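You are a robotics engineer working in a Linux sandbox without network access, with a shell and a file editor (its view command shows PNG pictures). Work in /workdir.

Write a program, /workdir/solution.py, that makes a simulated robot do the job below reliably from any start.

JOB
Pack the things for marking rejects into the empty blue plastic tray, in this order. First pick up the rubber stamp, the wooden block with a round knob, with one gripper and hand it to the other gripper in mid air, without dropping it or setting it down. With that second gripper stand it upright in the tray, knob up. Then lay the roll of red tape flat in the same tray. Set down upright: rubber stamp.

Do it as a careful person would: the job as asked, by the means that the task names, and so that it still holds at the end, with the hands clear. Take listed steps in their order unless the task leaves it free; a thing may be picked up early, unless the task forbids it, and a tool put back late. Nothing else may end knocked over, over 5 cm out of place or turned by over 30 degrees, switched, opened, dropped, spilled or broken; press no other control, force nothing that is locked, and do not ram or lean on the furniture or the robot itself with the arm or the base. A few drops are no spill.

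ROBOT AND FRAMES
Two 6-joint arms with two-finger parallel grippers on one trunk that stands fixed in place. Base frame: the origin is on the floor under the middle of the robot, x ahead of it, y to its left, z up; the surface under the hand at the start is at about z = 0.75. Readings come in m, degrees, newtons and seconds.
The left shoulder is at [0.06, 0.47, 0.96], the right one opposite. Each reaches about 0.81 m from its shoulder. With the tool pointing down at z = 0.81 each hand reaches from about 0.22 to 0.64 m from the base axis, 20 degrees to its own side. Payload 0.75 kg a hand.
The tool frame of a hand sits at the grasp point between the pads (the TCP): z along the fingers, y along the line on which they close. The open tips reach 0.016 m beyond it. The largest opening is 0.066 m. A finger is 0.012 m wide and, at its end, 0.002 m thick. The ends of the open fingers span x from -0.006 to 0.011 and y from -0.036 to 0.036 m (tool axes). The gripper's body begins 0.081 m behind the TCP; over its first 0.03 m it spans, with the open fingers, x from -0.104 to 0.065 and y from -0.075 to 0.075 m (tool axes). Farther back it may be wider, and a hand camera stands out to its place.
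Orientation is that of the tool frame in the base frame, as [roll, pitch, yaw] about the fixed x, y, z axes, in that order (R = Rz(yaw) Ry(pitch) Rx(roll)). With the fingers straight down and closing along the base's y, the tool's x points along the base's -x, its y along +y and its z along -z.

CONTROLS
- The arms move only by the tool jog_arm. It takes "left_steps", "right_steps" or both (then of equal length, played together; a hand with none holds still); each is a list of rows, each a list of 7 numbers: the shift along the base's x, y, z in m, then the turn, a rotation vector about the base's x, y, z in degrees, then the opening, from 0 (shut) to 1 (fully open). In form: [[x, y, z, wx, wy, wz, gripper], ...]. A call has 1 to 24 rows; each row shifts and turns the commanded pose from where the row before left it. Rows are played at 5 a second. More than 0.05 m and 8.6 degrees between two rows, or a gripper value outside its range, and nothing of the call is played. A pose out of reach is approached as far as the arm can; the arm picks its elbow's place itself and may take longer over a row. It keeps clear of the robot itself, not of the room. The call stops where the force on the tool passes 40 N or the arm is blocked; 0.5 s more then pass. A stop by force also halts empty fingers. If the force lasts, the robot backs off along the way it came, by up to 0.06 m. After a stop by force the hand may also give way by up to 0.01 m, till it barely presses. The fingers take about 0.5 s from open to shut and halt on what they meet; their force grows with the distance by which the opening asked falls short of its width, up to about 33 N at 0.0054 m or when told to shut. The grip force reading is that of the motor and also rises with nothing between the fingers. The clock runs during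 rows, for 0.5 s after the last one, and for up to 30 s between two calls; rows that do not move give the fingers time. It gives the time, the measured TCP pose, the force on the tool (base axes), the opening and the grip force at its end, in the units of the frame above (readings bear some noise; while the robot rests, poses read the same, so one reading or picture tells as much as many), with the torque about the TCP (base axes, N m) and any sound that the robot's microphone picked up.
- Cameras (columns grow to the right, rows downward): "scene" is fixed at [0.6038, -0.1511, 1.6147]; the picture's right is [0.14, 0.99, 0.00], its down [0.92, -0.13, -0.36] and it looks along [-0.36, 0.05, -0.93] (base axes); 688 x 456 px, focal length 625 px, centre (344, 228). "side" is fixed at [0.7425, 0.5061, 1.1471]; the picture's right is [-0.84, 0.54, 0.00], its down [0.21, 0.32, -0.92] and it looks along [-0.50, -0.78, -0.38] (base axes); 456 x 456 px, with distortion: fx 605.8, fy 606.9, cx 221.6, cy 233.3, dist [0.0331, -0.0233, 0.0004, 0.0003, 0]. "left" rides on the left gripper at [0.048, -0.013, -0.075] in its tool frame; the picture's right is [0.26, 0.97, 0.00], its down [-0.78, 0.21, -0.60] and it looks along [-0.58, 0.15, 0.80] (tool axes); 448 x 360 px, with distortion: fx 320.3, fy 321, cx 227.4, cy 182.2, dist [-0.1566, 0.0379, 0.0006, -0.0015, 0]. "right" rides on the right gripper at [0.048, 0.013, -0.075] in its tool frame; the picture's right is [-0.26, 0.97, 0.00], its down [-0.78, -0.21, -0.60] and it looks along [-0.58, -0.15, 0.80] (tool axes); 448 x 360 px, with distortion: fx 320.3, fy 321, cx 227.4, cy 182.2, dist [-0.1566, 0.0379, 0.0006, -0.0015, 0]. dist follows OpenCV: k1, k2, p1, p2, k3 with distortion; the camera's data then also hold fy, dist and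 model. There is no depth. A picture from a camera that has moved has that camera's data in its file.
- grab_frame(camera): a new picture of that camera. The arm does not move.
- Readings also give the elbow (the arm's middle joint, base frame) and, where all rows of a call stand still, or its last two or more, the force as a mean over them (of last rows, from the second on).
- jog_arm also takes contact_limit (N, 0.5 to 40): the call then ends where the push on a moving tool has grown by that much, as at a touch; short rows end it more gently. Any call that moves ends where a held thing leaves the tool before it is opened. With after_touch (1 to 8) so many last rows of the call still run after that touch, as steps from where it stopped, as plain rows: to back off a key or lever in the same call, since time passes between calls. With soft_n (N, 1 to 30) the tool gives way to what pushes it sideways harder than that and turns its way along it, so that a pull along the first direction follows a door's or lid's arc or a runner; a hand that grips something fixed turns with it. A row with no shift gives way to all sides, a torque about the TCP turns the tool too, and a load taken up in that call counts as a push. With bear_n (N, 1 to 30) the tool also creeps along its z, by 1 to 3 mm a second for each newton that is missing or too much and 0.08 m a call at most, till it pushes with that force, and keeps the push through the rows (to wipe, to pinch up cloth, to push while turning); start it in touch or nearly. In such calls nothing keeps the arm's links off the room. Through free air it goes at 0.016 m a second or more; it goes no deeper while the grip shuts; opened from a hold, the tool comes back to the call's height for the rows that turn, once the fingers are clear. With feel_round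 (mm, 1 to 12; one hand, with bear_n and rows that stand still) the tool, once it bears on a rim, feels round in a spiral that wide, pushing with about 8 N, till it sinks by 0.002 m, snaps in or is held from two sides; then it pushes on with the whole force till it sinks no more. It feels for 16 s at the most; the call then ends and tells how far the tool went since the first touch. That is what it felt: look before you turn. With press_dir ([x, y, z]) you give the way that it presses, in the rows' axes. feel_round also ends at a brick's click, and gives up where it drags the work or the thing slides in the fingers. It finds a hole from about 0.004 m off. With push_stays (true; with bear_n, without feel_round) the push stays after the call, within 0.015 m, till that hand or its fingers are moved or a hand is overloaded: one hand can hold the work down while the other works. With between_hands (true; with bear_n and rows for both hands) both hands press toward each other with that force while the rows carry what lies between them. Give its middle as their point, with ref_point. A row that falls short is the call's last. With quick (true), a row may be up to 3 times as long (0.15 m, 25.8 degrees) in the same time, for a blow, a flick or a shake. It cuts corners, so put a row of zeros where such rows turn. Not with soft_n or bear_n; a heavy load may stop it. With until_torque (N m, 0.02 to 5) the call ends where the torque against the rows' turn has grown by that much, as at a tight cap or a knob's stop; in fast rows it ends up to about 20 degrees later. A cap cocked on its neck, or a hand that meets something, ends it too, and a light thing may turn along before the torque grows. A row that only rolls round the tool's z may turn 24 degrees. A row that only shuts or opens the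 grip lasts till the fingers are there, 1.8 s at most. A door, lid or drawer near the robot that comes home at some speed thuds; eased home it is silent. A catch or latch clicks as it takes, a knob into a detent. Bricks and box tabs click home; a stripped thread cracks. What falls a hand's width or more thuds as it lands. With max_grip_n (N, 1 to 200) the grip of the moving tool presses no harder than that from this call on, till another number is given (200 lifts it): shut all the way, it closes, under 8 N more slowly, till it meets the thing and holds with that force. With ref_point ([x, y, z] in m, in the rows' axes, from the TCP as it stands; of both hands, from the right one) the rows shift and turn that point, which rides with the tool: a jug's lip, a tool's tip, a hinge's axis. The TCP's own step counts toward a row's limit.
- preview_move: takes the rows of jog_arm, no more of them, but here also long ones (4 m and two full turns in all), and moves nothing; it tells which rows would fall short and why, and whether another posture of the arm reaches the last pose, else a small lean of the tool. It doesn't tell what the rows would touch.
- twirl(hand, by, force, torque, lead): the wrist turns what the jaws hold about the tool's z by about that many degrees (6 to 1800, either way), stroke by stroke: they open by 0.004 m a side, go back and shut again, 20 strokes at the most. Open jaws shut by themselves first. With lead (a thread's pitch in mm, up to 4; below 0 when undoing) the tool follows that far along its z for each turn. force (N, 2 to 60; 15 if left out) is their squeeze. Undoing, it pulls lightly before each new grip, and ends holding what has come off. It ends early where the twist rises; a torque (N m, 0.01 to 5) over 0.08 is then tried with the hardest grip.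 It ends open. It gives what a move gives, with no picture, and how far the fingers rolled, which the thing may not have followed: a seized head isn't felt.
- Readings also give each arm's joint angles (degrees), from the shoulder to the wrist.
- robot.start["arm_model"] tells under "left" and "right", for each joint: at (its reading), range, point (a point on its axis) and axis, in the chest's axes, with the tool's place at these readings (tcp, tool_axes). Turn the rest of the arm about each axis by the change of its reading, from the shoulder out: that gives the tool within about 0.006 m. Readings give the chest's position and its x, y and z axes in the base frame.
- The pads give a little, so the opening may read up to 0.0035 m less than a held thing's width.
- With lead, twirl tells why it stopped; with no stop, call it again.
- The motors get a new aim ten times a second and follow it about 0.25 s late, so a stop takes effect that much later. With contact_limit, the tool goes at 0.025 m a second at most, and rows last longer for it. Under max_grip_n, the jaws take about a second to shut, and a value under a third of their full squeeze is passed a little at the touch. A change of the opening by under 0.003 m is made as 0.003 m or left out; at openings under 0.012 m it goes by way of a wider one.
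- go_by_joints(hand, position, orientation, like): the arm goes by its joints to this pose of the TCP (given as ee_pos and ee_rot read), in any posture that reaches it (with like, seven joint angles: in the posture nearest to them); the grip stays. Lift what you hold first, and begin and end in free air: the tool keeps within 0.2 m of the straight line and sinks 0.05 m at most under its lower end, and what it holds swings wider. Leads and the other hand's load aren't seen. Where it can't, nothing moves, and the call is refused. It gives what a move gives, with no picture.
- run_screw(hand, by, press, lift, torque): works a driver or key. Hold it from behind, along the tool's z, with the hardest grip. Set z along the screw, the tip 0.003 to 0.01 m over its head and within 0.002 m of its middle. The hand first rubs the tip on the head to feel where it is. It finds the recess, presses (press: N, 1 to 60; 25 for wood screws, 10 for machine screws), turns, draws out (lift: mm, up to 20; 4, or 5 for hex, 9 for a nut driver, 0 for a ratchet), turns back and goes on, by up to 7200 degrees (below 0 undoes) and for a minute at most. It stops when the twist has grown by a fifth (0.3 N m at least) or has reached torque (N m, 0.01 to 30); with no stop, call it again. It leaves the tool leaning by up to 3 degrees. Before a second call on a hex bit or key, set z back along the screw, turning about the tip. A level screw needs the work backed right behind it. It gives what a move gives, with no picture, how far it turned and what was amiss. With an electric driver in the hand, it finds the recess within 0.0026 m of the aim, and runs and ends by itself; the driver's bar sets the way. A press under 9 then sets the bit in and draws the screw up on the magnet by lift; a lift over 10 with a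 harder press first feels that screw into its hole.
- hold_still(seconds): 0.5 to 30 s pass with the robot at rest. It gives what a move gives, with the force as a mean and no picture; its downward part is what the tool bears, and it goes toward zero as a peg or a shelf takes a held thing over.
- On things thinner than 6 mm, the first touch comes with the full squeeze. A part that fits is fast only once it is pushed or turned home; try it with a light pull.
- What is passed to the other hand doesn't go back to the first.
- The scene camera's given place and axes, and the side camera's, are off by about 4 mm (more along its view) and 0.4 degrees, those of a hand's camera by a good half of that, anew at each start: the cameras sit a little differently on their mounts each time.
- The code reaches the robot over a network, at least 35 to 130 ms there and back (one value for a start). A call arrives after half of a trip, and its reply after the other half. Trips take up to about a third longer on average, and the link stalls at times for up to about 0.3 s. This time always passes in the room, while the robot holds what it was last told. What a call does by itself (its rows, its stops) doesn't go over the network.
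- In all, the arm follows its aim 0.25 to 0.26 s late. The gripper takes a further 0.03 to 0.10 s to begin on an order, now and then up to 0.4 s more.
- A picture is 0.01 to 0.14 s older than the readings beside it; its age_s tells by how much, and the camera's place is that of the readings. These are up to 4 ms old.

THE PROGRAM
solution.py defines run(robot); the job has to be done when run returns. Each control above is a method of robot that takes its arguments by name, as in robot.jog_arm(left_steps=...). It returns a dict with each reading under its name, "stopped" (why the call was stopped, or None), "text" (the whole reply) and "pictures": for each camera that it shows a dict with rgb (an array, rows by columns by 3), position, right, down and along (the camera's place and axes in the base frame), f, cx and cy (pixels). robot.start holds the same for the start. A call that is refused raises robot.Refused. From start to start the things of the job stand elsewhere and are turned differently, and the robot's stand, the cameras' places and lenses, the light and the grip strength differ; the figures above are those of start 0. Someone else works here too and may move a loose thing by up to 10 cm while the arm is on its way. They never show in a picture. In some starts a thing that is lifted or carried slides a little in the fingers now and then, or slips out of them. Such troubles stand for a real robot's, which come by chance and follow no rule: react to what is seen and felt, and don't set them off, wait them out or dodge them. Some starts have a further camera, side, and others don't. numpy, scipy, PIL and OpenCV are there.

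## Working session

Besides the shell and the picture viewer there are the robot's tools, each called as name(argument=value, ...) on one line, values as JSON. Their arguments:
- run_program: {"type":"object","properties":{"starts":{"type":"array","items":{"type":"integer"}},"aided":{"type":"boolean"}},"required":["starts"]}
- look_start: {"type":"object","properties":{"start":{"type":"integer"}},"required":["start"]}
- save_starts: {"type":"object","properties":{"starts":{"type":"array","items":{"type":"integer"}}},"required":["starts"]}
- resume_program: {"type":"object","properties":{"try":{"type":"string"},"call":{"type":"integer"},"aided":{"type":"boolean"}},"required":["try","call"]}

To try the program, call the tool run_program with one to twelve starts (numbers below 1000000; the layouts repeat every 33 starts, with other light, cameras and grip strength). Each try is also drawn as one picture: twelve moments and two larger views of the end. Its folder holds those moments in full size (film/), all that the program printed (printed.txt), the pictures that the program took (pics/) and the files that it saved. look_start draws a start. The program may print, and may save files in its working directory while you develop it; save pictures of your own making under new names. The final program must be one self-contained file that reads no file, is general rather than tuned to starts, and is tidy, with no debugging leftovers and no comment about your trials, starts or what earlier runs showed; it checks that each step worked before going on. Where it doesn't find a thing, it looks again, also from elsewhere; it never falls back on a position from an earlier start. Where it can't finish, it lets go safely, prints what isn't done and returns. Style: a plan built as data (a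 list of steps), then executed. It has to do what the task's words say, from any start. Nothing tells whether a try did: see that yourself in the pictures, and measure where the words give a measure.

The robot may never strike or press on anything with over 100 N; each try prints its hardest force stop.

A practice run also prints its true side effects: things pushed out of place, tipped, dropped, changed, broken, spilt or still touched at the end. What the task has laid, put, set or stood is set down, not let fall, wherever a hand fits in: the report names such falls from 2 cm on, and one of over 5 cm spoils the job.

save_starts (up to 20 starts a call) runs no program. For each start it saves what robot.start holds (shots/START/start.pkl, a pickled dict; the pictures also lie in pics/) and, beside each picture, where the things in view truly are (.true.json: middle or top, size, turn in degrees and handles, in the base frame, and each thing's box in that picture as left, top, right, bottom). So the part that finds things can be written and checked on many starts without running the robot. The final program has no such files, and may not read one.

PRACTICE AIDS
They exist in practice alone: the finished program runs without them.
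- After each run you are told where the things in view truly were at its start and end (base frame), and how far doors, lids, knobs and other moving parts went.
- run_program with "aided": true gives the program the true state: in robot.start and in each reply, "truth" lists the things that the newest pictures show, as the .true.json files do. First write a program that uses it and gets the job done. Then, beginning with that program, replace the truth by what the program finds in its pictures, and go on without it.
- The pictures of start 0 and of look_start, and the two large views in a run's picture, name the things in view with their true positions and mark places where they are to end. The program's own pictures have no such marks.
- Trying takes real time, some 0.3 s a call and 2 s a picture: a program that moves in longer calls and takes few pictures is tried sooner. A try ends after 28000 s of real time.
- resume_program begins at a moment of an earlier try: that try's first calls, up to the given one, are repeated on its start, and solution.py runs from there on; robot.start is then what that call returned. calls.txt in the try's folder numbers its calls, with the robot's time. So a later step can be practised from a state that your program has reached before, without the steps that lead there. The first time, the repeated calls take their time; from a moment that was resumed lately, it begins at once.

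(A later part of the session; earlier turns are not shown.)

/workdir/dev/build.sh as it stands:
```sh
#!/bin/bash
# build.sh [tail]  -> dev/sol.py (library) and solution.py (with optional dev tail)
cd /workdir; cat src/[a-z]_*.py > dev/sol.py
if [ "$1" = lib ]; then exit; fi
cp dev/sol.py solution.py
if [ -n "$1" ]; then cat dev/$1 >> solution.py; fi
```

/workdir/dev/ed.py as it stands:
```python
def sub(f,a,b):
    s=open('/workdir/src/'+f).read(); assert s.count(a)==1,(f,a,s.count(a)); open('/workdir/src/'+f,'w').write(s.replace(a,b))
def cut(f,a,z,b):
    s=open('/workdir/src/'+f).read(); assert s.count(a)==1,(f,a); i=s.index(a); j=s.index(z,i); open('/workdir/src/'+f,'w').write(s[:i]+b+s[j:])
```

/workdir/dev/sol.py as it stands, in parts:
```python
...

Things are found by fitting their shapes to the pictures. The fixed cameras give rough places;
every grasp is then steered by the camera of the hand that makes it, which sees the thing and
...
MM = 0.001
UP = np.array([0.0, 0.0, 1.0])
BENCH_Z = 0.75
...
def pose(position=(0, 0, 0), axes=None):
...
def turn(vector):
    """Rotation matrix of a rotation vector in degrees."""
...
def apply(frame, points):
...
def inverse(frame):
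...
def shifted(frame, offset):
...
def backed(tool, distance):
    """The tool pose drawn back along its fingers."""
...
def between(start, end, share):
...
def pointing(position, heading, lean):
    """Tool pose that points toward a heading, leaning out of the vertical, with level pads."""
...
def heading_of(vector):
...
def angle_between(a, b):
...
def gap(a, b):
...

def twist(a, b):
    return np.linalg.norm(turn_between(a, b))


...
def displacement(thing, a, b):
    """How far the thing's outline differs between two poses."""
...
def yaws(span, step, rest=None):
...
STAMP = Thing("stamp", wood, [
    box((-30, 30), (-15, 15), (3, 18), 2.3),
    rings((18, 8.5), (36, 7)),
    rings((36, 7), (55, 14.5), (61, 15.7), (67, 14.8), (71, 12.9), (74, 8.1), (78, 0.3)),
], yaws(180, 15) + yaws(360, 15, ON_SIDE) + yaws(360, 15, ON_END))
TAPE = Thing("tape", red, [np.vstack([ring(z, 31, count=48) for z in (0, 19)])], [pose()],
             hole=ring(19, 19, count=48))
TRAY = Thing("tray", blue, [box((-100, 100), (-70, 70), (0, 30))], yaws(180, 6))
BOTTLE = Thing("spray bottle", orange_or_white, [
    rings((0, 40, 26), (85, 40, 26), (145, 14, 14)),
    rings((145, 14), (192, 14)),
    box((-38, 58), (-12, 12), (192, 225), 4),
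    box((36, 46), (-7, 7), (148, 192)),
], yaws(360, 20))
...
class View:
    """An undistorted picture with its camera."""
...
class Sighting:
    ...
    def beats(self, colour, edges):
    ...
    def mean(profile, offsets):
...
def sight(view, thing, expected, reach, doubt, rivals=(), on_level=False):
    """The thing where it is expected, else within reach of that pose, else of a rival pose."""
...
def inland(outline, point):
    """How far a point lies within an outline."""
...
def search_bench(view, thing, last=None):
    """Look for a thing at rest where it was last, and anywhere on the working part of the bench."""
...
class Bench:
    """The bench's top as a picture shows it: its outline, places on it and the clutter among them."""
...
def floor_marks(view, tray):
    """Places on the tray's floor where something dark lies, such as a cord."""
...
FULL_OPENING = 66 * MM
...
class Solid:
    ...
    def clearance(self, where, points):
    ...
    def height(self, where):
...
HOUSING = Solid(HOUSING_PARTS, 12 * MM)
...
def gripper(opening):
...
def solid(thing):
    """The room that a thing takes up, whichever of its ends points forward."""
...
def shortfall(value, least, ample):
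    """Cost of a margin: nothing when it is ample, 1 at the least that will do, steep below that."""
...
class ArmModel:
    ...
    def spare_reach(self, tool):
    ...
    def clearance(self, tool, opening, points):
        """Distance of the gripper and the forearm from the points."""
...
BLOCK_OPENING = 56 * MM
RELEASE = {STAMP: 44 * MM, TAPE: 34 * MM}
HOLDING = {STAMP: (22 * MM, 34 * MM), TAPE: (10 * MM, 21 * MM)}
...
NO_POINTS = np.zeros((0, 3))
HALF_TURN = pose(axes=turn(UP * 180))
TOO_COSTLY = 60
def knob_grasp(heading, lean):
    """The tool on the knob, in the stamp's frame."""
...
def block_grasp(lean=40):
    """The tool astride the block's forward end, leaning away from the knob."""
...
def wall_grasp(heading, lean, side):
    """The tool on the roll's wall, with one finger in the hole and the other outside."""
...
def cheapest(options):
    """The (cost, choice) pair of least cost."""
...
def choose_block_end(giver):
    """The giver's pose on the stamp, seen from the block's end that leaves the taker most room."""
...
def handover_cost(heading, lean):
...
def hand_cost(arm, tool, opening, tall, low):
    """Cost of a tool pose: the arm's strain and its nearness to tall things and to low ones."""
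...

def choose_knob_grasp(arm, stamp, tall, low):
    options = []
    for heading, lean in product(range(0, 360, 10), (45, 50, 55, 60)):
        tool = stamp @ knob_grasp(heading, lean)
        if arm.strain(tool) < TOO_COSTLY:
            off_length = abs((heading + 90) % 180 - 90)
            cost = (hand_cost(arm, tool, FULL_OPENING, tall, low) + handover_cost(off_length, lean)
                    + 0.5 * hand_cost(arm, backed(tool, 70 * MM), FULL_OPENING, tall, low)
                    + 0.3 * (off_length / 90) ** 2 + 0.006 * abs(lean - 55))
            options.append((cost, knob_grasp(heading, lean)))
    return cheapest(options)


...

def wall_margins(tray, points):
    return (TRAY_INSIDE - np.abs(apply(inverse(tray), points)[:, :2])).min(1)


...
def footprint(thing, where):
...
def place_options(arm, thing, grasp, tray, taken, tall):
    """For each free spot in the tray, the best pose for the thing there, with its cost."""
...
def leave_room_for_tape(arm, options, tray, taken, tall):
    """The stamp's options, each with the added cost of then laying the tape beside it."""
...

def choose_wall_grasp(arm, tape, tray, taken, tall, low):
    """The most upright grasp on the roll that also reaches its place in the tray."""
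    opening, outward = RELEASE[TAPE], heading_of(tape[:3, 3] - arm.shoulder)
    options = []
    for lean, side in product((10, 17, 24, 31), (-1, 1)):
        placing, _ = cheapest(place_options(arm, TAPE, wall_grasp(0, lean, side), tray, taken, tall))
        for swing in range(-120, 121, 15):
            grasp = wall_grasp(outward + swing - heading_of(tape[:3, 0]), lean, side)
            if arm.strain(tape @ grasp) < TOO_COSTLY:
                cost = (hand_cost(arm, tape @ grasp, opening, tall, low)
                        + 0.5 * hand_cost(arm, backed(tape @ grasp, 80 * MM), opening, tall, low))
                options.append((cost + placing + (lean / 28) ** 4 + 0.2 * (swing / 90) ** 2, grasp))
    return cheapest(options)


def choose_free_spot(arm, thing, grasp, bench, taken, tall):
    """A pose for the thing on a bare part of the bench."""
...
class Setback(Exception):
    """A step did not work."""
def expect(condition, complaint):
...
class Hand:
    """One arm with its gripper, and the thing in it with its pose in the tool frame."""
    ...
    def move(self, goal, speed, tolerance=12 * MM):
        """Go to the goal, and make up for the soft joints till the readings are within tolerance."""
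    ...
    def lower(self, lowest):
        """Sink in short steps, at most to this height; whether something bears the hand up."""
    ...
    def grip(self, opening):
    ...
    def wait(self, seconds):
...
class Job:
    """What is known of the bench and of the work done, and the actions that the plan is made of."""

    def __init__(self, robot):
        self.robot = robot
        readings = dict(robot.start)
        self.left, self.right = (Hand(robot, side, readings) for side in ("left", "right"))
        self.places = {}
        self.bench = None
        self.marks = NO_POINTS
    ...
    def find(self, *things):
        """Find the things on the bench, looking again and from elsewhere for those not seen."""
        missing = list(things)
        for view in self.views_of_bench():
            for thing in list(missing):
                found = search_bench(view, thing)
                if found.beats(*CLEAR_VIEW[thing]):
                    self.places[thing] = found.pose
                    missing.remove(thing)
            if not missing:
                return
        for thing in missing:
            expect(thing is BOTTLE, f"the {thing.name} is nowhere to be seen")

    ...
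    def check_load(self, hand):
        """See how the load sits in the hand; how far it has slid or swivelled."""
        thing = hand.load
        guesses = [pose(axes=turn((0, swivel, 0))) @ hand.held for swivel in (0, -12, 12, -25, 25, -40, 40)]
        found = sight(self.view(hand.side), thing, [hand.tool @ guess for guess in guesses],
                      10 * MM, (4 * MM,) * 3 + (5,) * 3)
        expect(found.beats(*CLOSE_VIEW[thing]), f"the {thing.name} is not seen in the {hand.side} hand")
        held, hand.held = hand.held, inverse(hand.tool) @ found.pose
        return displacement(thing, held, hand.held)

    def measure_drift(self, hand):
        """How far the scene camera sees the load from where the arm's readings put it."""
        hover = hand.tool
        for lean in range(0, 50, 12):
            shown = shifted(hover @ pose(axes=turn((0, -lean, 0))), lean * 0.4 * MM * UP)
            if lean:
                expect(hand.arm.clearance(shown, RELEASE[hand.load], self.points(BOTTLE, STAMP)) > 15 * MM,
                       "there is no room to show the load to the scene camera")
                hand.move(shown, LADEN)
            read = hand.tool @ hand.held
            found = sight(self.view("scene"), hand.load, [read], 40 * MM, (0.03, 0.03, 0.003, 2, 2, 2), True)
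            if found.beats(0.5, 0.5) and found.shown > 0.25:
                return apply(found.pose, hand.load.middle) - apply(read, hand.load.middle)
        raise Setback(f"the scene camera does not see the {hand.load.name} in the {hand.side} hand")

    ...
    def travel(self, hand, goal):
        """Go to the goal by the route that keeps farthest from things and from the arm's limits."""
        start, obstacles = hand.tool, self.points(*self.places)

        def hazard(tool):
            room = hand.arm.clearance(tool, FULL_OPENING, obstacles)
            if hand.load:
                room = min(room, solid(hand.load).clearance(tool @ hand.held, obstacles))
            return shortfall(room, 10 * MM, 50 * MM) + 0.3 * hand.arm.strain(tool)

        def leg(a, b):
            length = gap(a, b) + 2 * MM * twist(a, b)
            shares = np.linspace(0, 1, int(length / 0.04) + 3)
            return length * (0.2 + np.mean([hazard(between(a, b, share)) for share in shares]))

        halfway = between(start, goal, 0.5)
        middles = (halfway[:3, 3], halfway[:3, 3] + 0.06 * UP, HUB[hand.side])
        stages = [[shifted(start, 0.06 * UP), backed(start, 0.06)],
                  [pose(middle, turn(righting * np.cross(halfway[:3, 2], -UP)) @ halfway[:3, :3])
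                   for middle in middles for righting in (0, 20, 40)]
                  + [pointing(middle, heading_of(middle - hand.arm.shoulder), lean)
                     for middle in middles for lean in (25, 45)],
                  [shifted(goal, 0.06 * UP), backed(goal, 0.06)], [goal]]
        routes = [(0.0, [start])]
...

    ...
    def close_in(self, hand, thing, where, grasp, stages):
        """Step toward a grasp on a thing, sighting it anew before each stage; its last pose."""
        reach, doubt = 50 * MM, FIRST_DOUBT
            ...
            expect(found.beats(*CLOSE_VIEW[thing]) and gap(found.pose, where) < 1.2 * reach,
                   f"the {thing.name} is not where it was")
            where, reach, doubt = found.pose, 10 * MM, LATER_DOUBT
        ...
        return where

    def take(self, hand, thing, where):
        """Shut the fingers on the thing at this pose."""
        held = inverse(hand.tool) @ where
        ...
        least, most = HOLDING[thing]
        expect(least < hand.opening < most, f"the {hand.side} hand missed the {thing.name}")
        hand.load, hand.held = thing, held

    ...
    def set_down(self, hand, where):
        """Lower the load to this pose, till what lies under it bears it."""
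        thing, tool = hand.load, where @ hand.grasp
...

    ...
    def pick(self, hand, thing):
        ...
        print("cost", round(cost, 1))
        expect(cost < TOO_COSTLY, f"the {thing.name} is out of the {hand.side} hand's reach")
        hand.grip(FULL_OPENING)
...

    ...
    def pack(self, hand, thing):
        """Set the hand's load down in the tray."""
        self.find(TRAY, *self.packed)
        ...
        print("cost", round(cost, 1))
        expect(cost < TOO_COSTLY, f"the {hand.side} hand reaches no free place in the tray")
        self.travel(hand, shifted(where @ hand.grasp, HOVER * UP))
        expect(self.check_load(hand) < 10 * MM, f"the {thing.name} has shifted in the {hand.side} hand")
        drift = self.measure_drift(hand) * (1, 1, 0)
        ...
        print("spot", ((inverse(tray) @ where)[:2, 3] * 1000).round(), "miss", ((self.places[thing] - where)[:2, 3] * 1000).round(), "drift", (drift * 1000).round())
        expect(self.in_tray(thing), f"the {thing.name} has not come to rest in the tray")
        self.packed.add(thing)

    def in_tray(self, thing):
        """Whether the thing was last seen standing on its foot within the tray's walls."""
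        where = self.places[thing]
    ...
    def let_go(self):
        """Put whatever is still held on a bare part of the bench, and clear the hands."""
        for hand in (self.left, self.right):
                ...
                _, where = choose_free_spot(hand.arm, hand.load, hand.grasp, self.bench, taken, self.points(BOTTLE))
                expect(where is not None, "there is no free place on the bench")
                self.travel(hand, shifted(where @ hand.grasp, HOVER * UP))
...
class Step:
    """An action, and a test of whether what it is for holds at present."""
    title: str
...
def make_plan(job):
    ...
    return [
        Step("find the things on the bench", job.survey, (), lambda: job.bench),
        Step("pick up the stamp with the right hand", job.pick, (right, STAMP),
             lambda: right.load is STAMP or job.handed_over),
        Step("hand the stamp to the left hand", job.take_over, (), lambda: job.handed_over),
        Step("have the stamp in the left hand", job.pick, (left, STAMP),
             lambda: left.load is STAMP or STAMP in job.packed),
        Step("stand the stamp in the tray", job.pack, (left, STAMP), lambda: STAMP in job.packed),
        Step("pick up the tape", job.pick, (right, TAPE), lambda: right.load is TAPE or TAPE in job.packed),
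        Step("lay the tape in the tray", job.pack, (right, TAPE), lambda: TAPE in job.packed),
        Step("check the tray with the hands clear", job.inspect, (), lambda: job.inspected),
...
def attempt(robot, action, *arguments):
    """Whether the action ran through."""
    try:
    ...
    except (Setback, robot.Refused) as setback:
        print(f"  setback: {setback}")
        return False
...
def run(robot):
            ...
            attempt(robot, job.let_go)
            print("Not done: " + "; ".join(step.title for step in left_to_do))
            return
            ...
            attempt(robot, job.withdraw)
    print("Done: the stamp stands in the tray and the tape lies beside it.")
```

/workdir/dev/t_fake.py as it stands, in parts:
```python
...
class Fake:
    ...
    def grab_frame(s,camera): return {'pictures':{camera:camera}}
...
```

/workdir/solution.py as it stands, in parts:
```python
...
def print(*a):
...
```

```bash
cd /workdir; cat > src/g_job.py <<'E'
# ---------------------------------------------------------------- the job

PARKED = {"left": pointing((0.30, 0.27, 1.05), -40, 15), "right": pointing((0.28, -0.33, 1.07), 30, 10)}
HUB = {"left": np.array([0.36, 0.10, 1.0]), "right": np.array([0.33, -0.17, 1.0])}
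LOOKOUTS = {"left": [pointing((0.36, 0.08, 1.02), heading, 5) for heading in (-10, -55)],
            "right": [pointing((0.35, -0.20, 1.03), heading, 5) for heading in (0, 45, -35)]}
FREE, LADEN, NEAR = 0.13, 0.09, 0.05
FIRST_DOUBT = (20 * MM,) * 3 + (4,) * 3
LATER_DOUBT = (4 * MM,) * 3 + (1.5,) * 3
HELD_DOUBT = (4 * MM,) * 3 + (5,) * 3
DRIFT_DOUBT = (30 * MM, 30 * MM, 3 * MM, 2, 2, 2)
CLEAR_VIEW = {STAMP: (0.6, 0.5), TAPE: (0.6, 0.45), TRAY: (0.5, 0.55), BOTTLE: (0.33, 0.35)}
CLOSE_VIEW = {STAMP: (0.3, 0.35), TAPE: (0.5, 0.35)}
SPINS = yaws(180, 20)[1:]
SWIVELS = [pose(axes=turn((0, angle, 0))) for angle in (-40, -25, -12, 12, 25, 40)]
HOVER = 75 * MM


class Job:
    """What is known of the bench and of the work done, and the actions that the plan is made of."""

    def __init__(self, robot):
        self.robot = robot
        readings = dict(robot.start)
        self.hands = self.left, self.right = [Hand(robot, side, readings) for side in ("left", "right")]
        self.places = {}
        self.bench = None
        self.marks = NO_POINTS
        self.surveyed = False
        self.handed_over = False
        self.packed = set()

    # ---- looking

    def view(self, camera):
        return View(self.robot.grab_frame(camera=camera)["pictures"][camera])

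    def points(self, *things):
        return np.vstack([NO_POINTS] + [apply(self.places[thing], solid(thing).points)
                                        for thing in things if thing in self.places])

    def views_of_bench(self, scene, thing):
        """The scene's picture, then ever more from elsewhere. The side camera is too low for small things."""
        yield scene
        if thing is BOTTLE and "side" in self.robot.start["pictures"]:
            yield self.view("side")
        for hand in (self.right, self.left):
            for lookout in [] if hand.load else LOOKOUTS[hand.side]:
                self.travel(hand, lookout)
                yield self.view(hand.side)
            self.park(hand)

    def find(self, scene, thing):
        """Look for a thing on the bench till a picture shows it clearly; whether one did."""
        sightings = (search_bench(view, thing) for view in self.views_of_bench(scene, thing))
        found = next((found for found in sightings if found.beats(*CLEAR_VIEW[thing])), None)
        if found:
            self.places[thing] = found.pose
        self.park(*self.hands)
        return found is not None

    def watch(self, *things):
        """Make sure that the things, as far as the arms leave them in sight, have not been moved."""
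        scene = self.view("scene")
        for thing in things:
            found = search_bench(scene, thing, self.places[thing])
            if found.beats(*CLEAR_VIEW[thing]) and found.shown > 0.3:
                expect(displacement(thing, self.places[thing], found.pose) < 12 * MM,
                       f"the {thing.name} is not where it was")

    def check_load(self, hand, allowance=np.inf):
        """See how the load sits in the hand, and that it has not shifted by more than the allowance."""
        thing, held = hand.load, hand.held
        rivals = ([hand.tool @ swivel @ held for swivel in SWIVELS]
                  + [hand.tool @ held @ spin for spin in SPINS])
        found = sight(self.view(hand.side), thing, hand.tool @ held, 10 * MM, HELD_DOUBT, rivals)
        expect(found.beats(*CLOSE_VIEW[thing]), f"the {thing.name} is not seen in the {hand.side} hand")
        hand.held = inverse(hand.tool) @ found.pose
        expect(displacement(thing, held, hand.held) < allowance,
               f"the {thing.name} has shifted in the {hand.side} hand")

    def measure_drift(self, hand):
        """How far the scene camera sees the load from where the arm's readings put it."""
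        thing, hover = hand.load, hand.tool
        for lean in range(0, 50, 12):
            shown = shifted(hover @ pose(axes=turn((0, -lean, 0))), lean * 0.4 * MM * UP)
            if lean:
                expect(hand.arm.clearance(shown, RELEASE[thing], self.points(BOTTLE, STAMP)) > 15 * MM,
                       f"there is no room to show the {thing.name} to the scene camera")
                hand.move(shown, LADEN)
            read = hand.tool @ hand.held
            found = sight(self.view("scene"), thing, read, 40 * MM, DRIFT_DOUBT, on_level=True)
            if found.beats(0.5, 0.5) and found.shown > 0.25:
                return (apply(found.pose, thing.middle) - apply(read, thing.middle)) * (1, 1, 0)
        raise Setback(f"the scene camera does not see the {thing.name} in the {hand.side} hand")

    def in_tray(self, thing):
        """Whether the thing was last seen standing on its foot within the tray's walls."""
        where = self.places[thing]
        return upright(where) and wall_margins(self.places[TRAY], footprint(thing, where)).min() > -4 * MM

    # ---- moving

    def travel(self, hand, goal):
        """Go to the goal by the route that keeps farthest from things and from the arm's limits."""
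        start, obstacles = hand.tool, self.points(*self.places)

        def hazard(tool):
            room = hand.arm.clearance(tool, FULL_OPENING, obstacles)
            if hand.load:
                room = min(room, solid(hand.load).clearance(tool @ hand.held, obstacles))
            return shortfall(room, 10 * MM, 50 * MM) + 0.3 * hand.arm.strain(tool)

        def leg(a, b):
            length = gap(a, b) + 2 * MM * twist(a, b)
            shares = np.linspace(0, 1, int(length / 0.04) + 3)
            return length * (0.2 + np.mean([hazard(between(a, b, share)) for share in shares]))

        halfway = between(start, goal, 0.5)
        middles = (halfway[:3, 3], halfway[:3, 3] + 0.06 * UP, HUB[hand.side])
        stages = [[shifted(start, 0.06 * UP), backed(start, 0.06)],
                  [pose(middle, turn(righting * np.cross(halfway[:3, 2], -UP)) @ halfway[:3, :3])
                   for middle in middles for righting in (0, 20, 40)]
                  + [pointing(middle, heading_of(middle - hand.arm.shoulder), lean)
                     for middle in middles for lean in (25, 45)],
                  [shifted(goal, 0.06 * UP), backed(goal, 0.06)], [goal]]
        routes = [(0.0, [start])]
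        for stage in stages:
            routes += [cheapest((cost + leg(route[-1], via) + 0.005, route + [via]) for cost, route in routes)
                       for via in stage]
        for waypoint in routes[-1][1][1:]:
            hand.move(waypoint, LADEN if hand.load else FREE, 15 * MM)

    def park(self, *hands):
        for hand in hands:
            if gap(hand.tool, PARKED[hand.side]) > 30 * MM:
                self.travel(hand, PARKED[hand.side])

    def close_in(self, hand, thing, where, grasp, stages):
        """Step toward a grasp on a thing, sighting it anew before each stage; its last pose."""
        reach, doubt, spins = 50 * MM, FIRST_DOUBT, SPINS
        for distance in stages:
            found = sight(self.view(hand.side), thing, where, reach, doubt, [where @ spin for spin in spins])
            expect(found.beats(*CLOSE_VIEW[thing]) and gap(found.pose, where) < 1.2 * reach
                   and twist(found.pose, where) < 30, f"the {thing.name} is not where it was")
            where, reach, doubt, spins = found.pose, 10 * MM, LATER_DOUBT, []
            goal = backed(where @ grasp, distance)
            if gap(hand.tool, goal) > 2.5 * MM:
                hand.move(goal, NEAR, 2.5 * MM)
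        return where

    def take(self, hand, thing, where):
        """Shut the fingers on the thing at this pose."""
        held = inverse(hand.tool) @ where
        hand.grip(0)
        least, most = HOLDING[thing]
        expect(least < hand.opening < most, f"the {hand.side} hand missed the {thing.name}")
        hand.load, hand.held = thing, held

    def set_down(self, hand, where):
        """Lower the load to this pose, till what lies under it bears it."""
        thing, tool = hand.load, where @ hand.grasp
        hand.move(shifted(tool, 42 * MM * UP), NEAR, 3 * MM)
        hand.move(shifted(tool, 22 * MM * UP), NEAR, 7 * MM)
        touched = hand.lower(tool[2, 3] - 30 * MM)
        print("touch", touched, (hand.tool - tool)[:3, 3].round(4) * 1000)  # DEV
        expect(touched and hand.tool[2, 3] < tool[2, 3] + 15 * MM,
               f"the {thing.name} did not come down at the right height")

    def release(self, hand, away):
        """Open the fingers just clear of the load, draw the hand away in this direction and park it."""
        hand.grip(RELEASE[hand.load])
        for distance in (20 * MM, 50 * MM):
            hand.move(shifted(hand.tool, distance * away), NEAR, 6 * MM)
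        self.park(hand)

    # ---- the actions

    def survey(self):
        """With the arms out of the way, find what is not in a hand, and see what is in the tray."""
        self.park(*self.hands)
        scene = self.view("scene")
        self.find(scene, BOTTLE)
        for thing in (TRAY, STAMP, TAPE):
            self.places.pop(thing, None)
            if thing not in (self.left.load, self.right.load):
                expect(self.find(scene, thing), f"the {thing.name} is nowhere to be seen")
        self.marks = floor_marks(scene, self.places[TRAY])
        self.bench = Bench(scene, self.places)
        self.packed = {thing for thing in self.packed if self.in_tray(thing)}
        self.surveyed = True

    def choose_grasp(self, hand, thing):
        """The cost of the best grasp on a thing, counting what the hand has to do with it next."""
        others = [other for other in (STAMP, TAPE) if other is not thing]
        where, tray, tall = self.places[thing], self.places[TRAY], self.points(BOTTLE, *others)
        taken = np.vstack([self.marks, self.points(*others)])
        low = np.vstack([self.bench.clutter, self.points(TRAY, *others)])

        def packing(grasp):
            return cheapest(place_options(hand.arm, thing, grasp, tray, taken, tall))[0]

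        def handing(grasp):
            return choose_meeting(hand.arm, self.left.arm, choose_block_end(grasp)[1], self.bench, tall)[0]

        if thing is TAPE:
            return choose_wall_grasp(hand.arm, where, tall, low, packing)
        onward = handing if hand is self.right else packing
        return choose_knob_grasp(hand.arm, where, self.points(BOTTLE), low, onward)

    def pick(self, hand, thing):
        where = self.places[thing]
        cost, grasp = self.choose_grasp(hand, thing)
        print("cost", round(cost, 1))  # DEV
        expect(cost < TOO_COSTLY, f"the {thing.name} is out of the {hand.side} hand's reach")
        hand.grip(FULL_OPENING)
        self.travel(hand, backed(where @ grasp, 90 * MM))
        self.watch(thing)
        where = self.close_in(hand, thing, where, grasp, [50 * MM])
        hand.grip(approach_opening(thing, where))
        where = self.close_in(hand, thing, where, grasp, [25 * MM, 0, 0])
        self.take(hand, thing, where)
        del self.places[thing]
        hand.move(shifted(hand.tool, 65 * MM * UP), NEAR)
        self.check_load(hand)

    def hand_over(self, giver, taker):
        """Offer the stamp in mid air by its knob, and shut the other hand on its block."""
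        self.check_load(giver)
        _, grasp = choose_block_end(giver.grasp)
        giver.held = inverse(grasp)
        cost, meeting = choose_meeting(giver.arm, taker.arm, grasp, self.bench, self.points(BOTTLE))
        print("cost", round(cost, 1))  # DEV
        expect(cost < TOO_COSTLY, "there is no place for the hands to meet")
        self.travel(giver, meeting @ grasp)
        self.check_load(giver, 12 * MM)
        stamp = giver.tool @ giver.held
        taker.grip(BLOCK_OPENING)
        self.travel(taker, backed(stamp @ block_grasp(), 90 * MM))
        stamp = self.close_in(taker, STAMP, stamp, block_grasp(), [55 * MM, 25 * MM, 0, 0])
        self.take(taker, STAMP, stamp)
        self.handed_over = True
        self.release(giver, -giver.tool[:3, 2])

    def pack(self, hand, thing):
        """Set the hand's load down in the tray."""
        self.watch(TRAY, *self.packed)
        self.check_load(hand)
        tray, tall = self.places[TRAY], self.points(BOTTLE, STAMP)
        taken = np.vstack([self.marks, self.points(STAMP, TAPE)])
        options = place_options(hand.arm, thing, hand.grasp, tray, taken, tall)
        if TAPE not in self.packed | {thing}:
            options = leave_room_for_tape(self.right.arm, options, tray, taken, tall)
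        cost, where = cheapest(options)
        print("cost", round(cost, 1))  # DEV
        expect(cost < TOO_COSTLY, f"the {hand.side} hand reaches no free place in the tray")
        self.travel(hand, shifted(where @ hand.grasp, HOVER * UP))
        self.check_load(hand, 10 * MM)
        drift = self.measure_drift(hand)
        hand.move(shifted(where @ hand.grasp, HOVER * UP - drift), LADEN, 6 * MM)
        self.watch(TRAY, *self.packed)
        self.check_load(hand, 10 * MM)
        self.set_down(hand, shifted(where, -drift))
        self.watch(TRAY)
        self.places[thing] = where
        self.packed.add(thing)
        self.release(hand, UP)
        self.survey()
        print("spot", ((inverse(tray) @ where)[:2, 3] * 1000).round(), "miss", ((self.places[thing] - where)[:2, 3] * 1000).round(), "drift", (drift * 1000).round())  # DEV
        expect(thing in self.packed, f"the {thing.name} has not come to rest in the tray")

    def withdraw(self):
        """Draw both hands away from whatever they were at, the empty ones first."""
        self.surveyed = False
        for hand in self.hands:
            hand.wait(0.5)
        for hand in self.hands:
            if not hand.load and gap(hand.tool, PARKED[hand.side]) > 30 * MM:
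                hand.grip(max(hand.asked_opening, hand.opening + 12 * MM))
                hand.move(backed(hand.tool, 60 * MM), NEAR)
                self.park(hand)
        for hand in self.hands:
            if hand.load and hand.tool[2, 3] < BENCH_Z + HOVER:
                hand.move(shifted(hand.tool, HOVER * UP), NEAR)

    def let_go(self):
        """Put whatever is still held on a bare part of the bench, and clear the hands."""
        for hand in self.hands:
            if hand.load:
                taken = np.vstack([self.bench.clutter, self.points(*self.places)])
                _, where = choose_free_spot(hand.arm, hand.load, hand.grasp, self.bench, taken,
                                            self.points(BOTTLE))
                expect(where is not None, "there is no free place on the bench")
                self.travel(hand, shifted(where @ hand.grasp, HOVER * UP))
                self.set_down(hand, where)
                self.places[hand.load] = where
                self.release(hand, UP)
        self.park(*self.hands)


# ---------------------------------------------------------------- the plan

MOST_SETBACKS = 5


@dataclass(eq=False)
class Step:
    """An action, and a test of whether what it is for holds at present."""
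    title: str
    action: object
    arguments: tuple
    done: object
    setbacks: int = 0


def make_plan(job):
    left, right = job.hands
    return [
        Step("find the things on the bench", job.survey, (), lambda: job.surveyed),
        Step("pick up the stamp with the right hand", job.pick, (right, STAMP),
             lambda: right.load is STAMP or job.handed_over),
        Step("hand the stamp to the left hand", job.hand_over, (right, left), lambda: job.handed_over),
        Step("have the stamp in the left hand", job.pick, (left, STAMP),
             lambda: left.load is STAMP or STAMP in job.packed),
        Step("stand the stamp in the tray", job.pack, (left, STAMP), lambda: STAMP in job.packed),
        Step("pick up the tape", job.pick, (right, TAPE), lambda: right.load is TAPE or TAPE in job.packed),
        Step("lay the tape in the tray", job.pack, (right, TAPE), lambda: TAPE in job.packed),
    ]


def attempt(robot, action, *arguments):
    """Whether the action ran through."""
    try:
        action(*arguments)
    except (Setback, robot.Refused) as setback:
        print(f"  setback: {setback}")
        return False
    return True


def run(robot):
    """Always do the first step of the plan that does not hold yet, so that lost work is done again."""
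    job = Job(robot)
    plan = make_plan(job)
    while left_to_do := [step for step in plan if not step.done()]:
        step = left_to_do[0]
        if step.setbacks == MOST_SETBACKS:
            attempt(robot, job.let_go)
            print("Not done: " + "; ".join(step.title for step in left_to_do))
            return
        print(step.title)
        if not attempt(robot, step.action, *step.arguments):
            step.setbacks += 1
            attempt(robot, job.withdraw)
    print("Done: the stamp stands in the tray and the tape lies beside it.")
E
cd dev; python - <<'E'
from ed import *
sub('a_geometry.py','''def twist(a, b):''','''def upright(where):
    return where[2, 2] > 0.9


def twist(a, b):''')
cut('e_grasps.py','def choose_knob_grasp(','def wall_margins(','''def approach_opening(thing, where):
    return FULL_OPENING if thing is STAMP and upright(where) else RELEASE[thing]


def knob_grasps(stamp):
    """Grasps on the knob, each with a cost for how well it suits a handover."""
    if upright(stamp):
        for heading, lean in product(range(0, 360, 10), (45, 50, 55, 60)):
            off_length = abs((heading + 90) % 180 - 90)
            yield (handover_cost(off_length, lean) + 0.3 * (off_length / 90) ** 2 + 0.006 * abs(lean - 55),
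                   knob_grasp(heading, lean))
        return
    for heading, lean, roll in product(range(0, 360, 15), range(50, 131, 10), (pose(), HALF_TURN)):
        grasp = knob_grasp(heading, lean) @ roll
        for back in (3, 6, 9):
            if gripper(RELEASE[STAMP]).height(stamp @ backed(grasp, back * MM)) > 2.5 * MM:
                yield choose_block_end(grasp)[0] + (back / 9) ** 2, backed(grasp, back * MM)
                break


def choose_knob_grasp(arm, stamp, tall, low, onward):
    """The grasp on the knob that suits the pick and, by the onward cost, what follows it."""
    opening = approach_opening(STAMP, stamp)
    options = [(cost + hand_cost(arm, stamp @ grasp, opening, tall, low)
                + 0.5 * hand_cost(arm, backed(stamp @ grasp, 70 * MM), FULL_OPENING, tall, low), grasp)
               for cost, grasp in knob_grasps(stamp) if arm.strain(stamp @ grasp) < TOO_COSTLY]
    return cheapest((cost + onward(grasp), grasp)
                    for cost, grasp in best_few(options, 1 if upright(stamp) else 10))


def choose_meeting(giver, taker, grasp, bench, tall):
    """The pose over the bench at which the stamp, in this grasp of the giver, is offered."""
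    def tools(stamp):
        return (giver, stamp @ grasp), (taker, stamp @ block_grasp())

    def strain(stamp):
        return (sum(arm.strain(tool) for arm, tool in tools(stamp))
                + 0.5 * shortfall(taker.spare_reach(stamp @ block_grasp()), 45 * MM, 100 * MM)
                + 1.5 * np.log1p((angle_between(stamp[:3, 2], UP) / 40) ** 2)
                + shortfall(inland(bench.outline, stamp[:3, 3]), 20 * MM, 100 * MM))

    def crowding(stamp):
        return sum(0.5 * arm.strain(backed(tool, 60 * MM))
                   + shortfall(HOUSING.height(tool), 60 * MM, 90 * MM)
                   + sum(shortfall(arm.clearance(backed(tool, back), BLOCK_OPENING, tall), 30 * MM, 70 * MM)
                         for back in (0, 60 * MM))
                   for arm, tool in tools(stamp))

    def best_of(height, turns):
        stamps = [pose((x, y, BENCH_Z + height), axes)
                  for x, y, axes in product(np.arange(0.36, 0.5, 0.04), np.arange(-0.16, 0, 0.04), turns)]
        return cheapest((cost + crowding(stamp), stamp)
                        for cost, stamp in best_few(((strain(stamp), stamp) for stamp in stamps), 150))

    cost, stamp = best_of(75 * MM, [turn((0, tilt, 0)) @ turn(UP * yaw)
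                                    for yaw, tilt in product(range(40, 141, 10), (0, -12, -24))])
    if cost < 3:
        return cost, stamp
    return cheapest([(cost, stamp), best_of(120 * MM, [turn(UP * yaw) @ turn((roll, 0, 0)) for yaw, roll in
                                                      product(range(40, 141, 20), range(-120, 121, 20))])])


''')
cut('e_grasps.py','def choose_wall_grasp(','        for swing in range(-120','''def choose_wall_grasp(arm, tape, tall, low, onward):
    """The most upright grasp on the roll that suits the pick and, by the onward cost, what follows it."""
    opening, outward = RELEASE[TAPE], heading_of(tape[:3, 3] - arm.shoulder)
    options = []
    for lean, side in product((10, 17, 24, 31), (-1, 1)):
        placing = onward(wall_grasp(0, lean, side))
''')
s=open('build.sh').read()
s=s.replace('cp dev/sol.py solution.py','if [ -n "$1" ]; then cp dev/sol.py solution.py; else grep -v "# DEV$" dev/sol.py > solution.py; fi')
open('build.sh','w').write(s)
E
./build.sh lib; python -c "import sol"
```

```text
(no output)
```

```bash
cd /workdir; ls; wc -l src/*.py; cat src/a_geometry.py src/b_things.py
```

```text
dev
pics
runs
shots
solution.py
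src
src_v1
src_v2
src_v3
start0
   92 src/a_geometry.py
  108 src/b_things.py
  295 src/c_vision.py
  126 src/d_body.py
  218 src/e_grasps.py
  113 src/f_hand.py
  355 src/g_job.py
 1307 total
"""Hand a rubber stamp from the right gripper to the left, stand it in the blue tray, add the tape.

Things are found by fitting their shapes to the pictures. The fixed cameras give rough places;
every grasp is then steered by the camera of the hand that makes it, which sees the thing and
the fingers alike and so does not depend on the arm's imprecise pose readings.
"""
from dataclasses import dataclass
from functools import lru_cache
from itertools import product

import cv2
import numpy as np
from scipy.spatial import ConvexHull
from scipy.spatial.transform import Rotation

MM = 0.001
UP = np.array([0.0, 0.0, 1.0])
BENCH_Z = 0.75
CLUTTER_HEIGHT = 33 * MM


# ---------------------------------------------------------------- poses (4 x 4 matrices)

def pose(position=(0, 0, 0), axes=None):
    result = np.eye(4)
    result[:3, 3] = position
    if axes is not None:
        result[:3, :3] = axes
    return result


def turn(vector):
    """Rotation matrix of a rotation vector in degrees."""
    return Rotation.from_rotvec(np.asarray(vector, float), degrees=True).as_matrix()


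def turn_between(start, end):
    """Rotation vector in degrees, in base axes, that leads from one pose to another."""
    return Rotation.from_matrix(end[:3, :3] @ start[:3, :3].T).as_rotvec(degrees=True)


def apply(frame, points):
    return np.asarray(points) @ frame[:3, :3].T + frame[:3, 3]


def inverse(frame):
    return np.linalg.inv(frame)


def shifted(frame, offset):
    return pose(frame[:3, 3] + offset, frame[:3, :3])


def backed(tool, distance):
    """The tool pose drawn back along its fingers."""
    return shifted(tool, -distance * tool[:3, 2])


def between(start, end, share):
    position = start[:3, 3] + share * (end[:3, 3] - start[:3, 3])
    return pose(position, turn(share * turn_between(start, end)) @ start[:3, :3])


def flat(x, y, yaw=0.0, z=BENCH_Z):
    return pose((x, y, z), turn(UP * yaw))


def pointing(position, heading, lean):
    """Tool pose that points toward a heading, leaning out of the vertical, with level pads."""
    return pose(position, turn(UP * heading) @ turn((0, 180 - lean, 0)))


def heading_of(vector):
    return np.degrees(np.arctan2(vector[1], vector[0]))


def angle_between(a, b):
    return np.degrees(np.arctan2(np.linalg.norm(np.cross(a, b)), np.dot(a, b)))


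def gap(a, b):
    return np.linalg.norm(a[:3, 3] - b[:3, 3])


def upright(where):
    return where[2, 2] > 0.9


def twist(a, b):
    return np.linalg.norm(turn_between(a, b))


# ---------------------------------------------------------------- shapes and colours

def ring(z, radius, across=None, count=24):
    """Points of a level circle or ellipse, given in mm."""
    angle = np.linspace(0, 2 * np.pi, count, endpoint=False)
    return MM * np.column_stack([radius * np.cos(angle), (across or radius) * np.sin(angle),
                                 np.full(count, z)])


def rings(*profile):
    return np.vstack([ring(*entry) for entry in profile])


def box(xs, ys, zs, bevel=0.0):
    """Corner points of a box, given in mm."""
    corners = np.array(list(product(xs, ys, zs)), float)
    inward = np.sign(corners.mean(0) - corners) * bevel
    return MM * np.vstack([corners + inward * (1 - keep) for keep in np.eye(3)])


def within(values, low, high, soft):
    return np.clip(np.minimum(values - low, high - values) / soft + 0.5, 0, 1)


def glare(val):
    """Where the picture is overexposed, which makes warm colours paler and more yellow."""
    return within(val, 0.94, 2, 0.06)


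def wood(hue, sat, val):
    return (within(hue, 21, 48 + 14 * glare(val), 6) * within(sat, 0.24 - 0.08 * glare(val), 0.72, 0.08)
            * within(val, 0.12, 2, 0.06))


def red(hue, sat, val):
    return within(hue, -20, 15, 8) * within(sat, 0.3, 2, 0.1) * within(val, 0.12, 2, 0.06)


def blue(hue, sat, val):
    vivid = np.maximum(within(sat * val, 0.21, 2, 0.08), within(sat, 0.5, 2, 0.1))
    return within(hue, 203, 240, 8) * vivid * within(val, 0.12, 2, 0.06)


def teal(hue, sat, _):
    return within(hue, 160, 197, 1) * within(sat, 0.35, 2, 0.01)


def white(_, sat, val):
    return within(sat, -1, 0.2, 0.1) * within(val, 0.75, 2, 0.1)


def robot_grey(_, sat, val):
    return np.maximum(within(sat, -1, 0.2, 0.08) * within(val, -1, 0.62, 0.1), within(val, -1, 0.11, 0.04))


def orange_or_white(hue, sat, val):
    orange = within(hue, 12, 45 + 8 * glare(val), 6) * within(sat, 0.56 - 0.1 * glare(val), 2, 0.12)
    return np.maximum(orange * within(val, 0.15, 2, 0.06), 0.45 * white(hue, sat, val))


@dataclass(eq=False)
class Thing:
    """Convex parts of one colour, with the origin under their middle, and how they can rest."""
    name: str
    colour: object
    parts: list
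    rests: list
    hole: object = None

    @property
    def points(self):
        return np.vstack(self.parts)

    @property
    def middle(self):
        return (self.points.min(0) + self.points.max(0)) / 2


def displacement(thing, a, b):
    """How far the thing's outline differs between two poses."""
    before, after = apply(a, thing.points), apply(b, thing.points)
    return np.linalg.norm(before[:, None] - after, axis=2).min(1).max()


def yaws(span, step, rest=None):
    rest = pose() if rest is None else rest
    return [flat(0, 0, yaw, 0) @ rest for yaw in range(0, span, step)]


KNOB = MM * np.array([0, 0, 61.0])
ON_SIDE = pose(MM * np.array([0, 39, 15.3]), turn((90, 0, 0)))
ON_END = pose(MM * np.array([-37, 0, 34]), turn((0, 108, 0)))
STAMP = Thing("stamp", wood, [
    box((-30, 30), (-15, 15), (3, 18), 2.3),
    rings((18, 8.5), (36, 7)),
    rings((36, 7), (55, 14.5), (61, 15.7), (67, 14.8), (71, 12.9), (74, 8.1), (78, 0.3)),
], yaws(180, 15) + yaws(360, 15, ON_SIDE) + yaws(360, 15, ON_END))
TAPE = Thing("tape", red, [np.vstack([ring(z, 31, count=48) for z in (0, 19)])], [pose()],
             hole=ring(19, 19, count=48))
TRAY = Thing("tray", blue, [box((-100, 100), (-70, 70), (0, 30))], yaws(180, 6))
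BOTTLE = Thing("spray bottle", orange_or_white, [
    rings((0, 40, 26), (85, 40, 26), (145, 14, 14)),
    rings((145, 14), (192, 14)),
    box((-38, 58), (-12, 12), (192, 225), 4),
    box((36, 46), (-7, 7), (148, 192)),
], yaws(360, 20))
```

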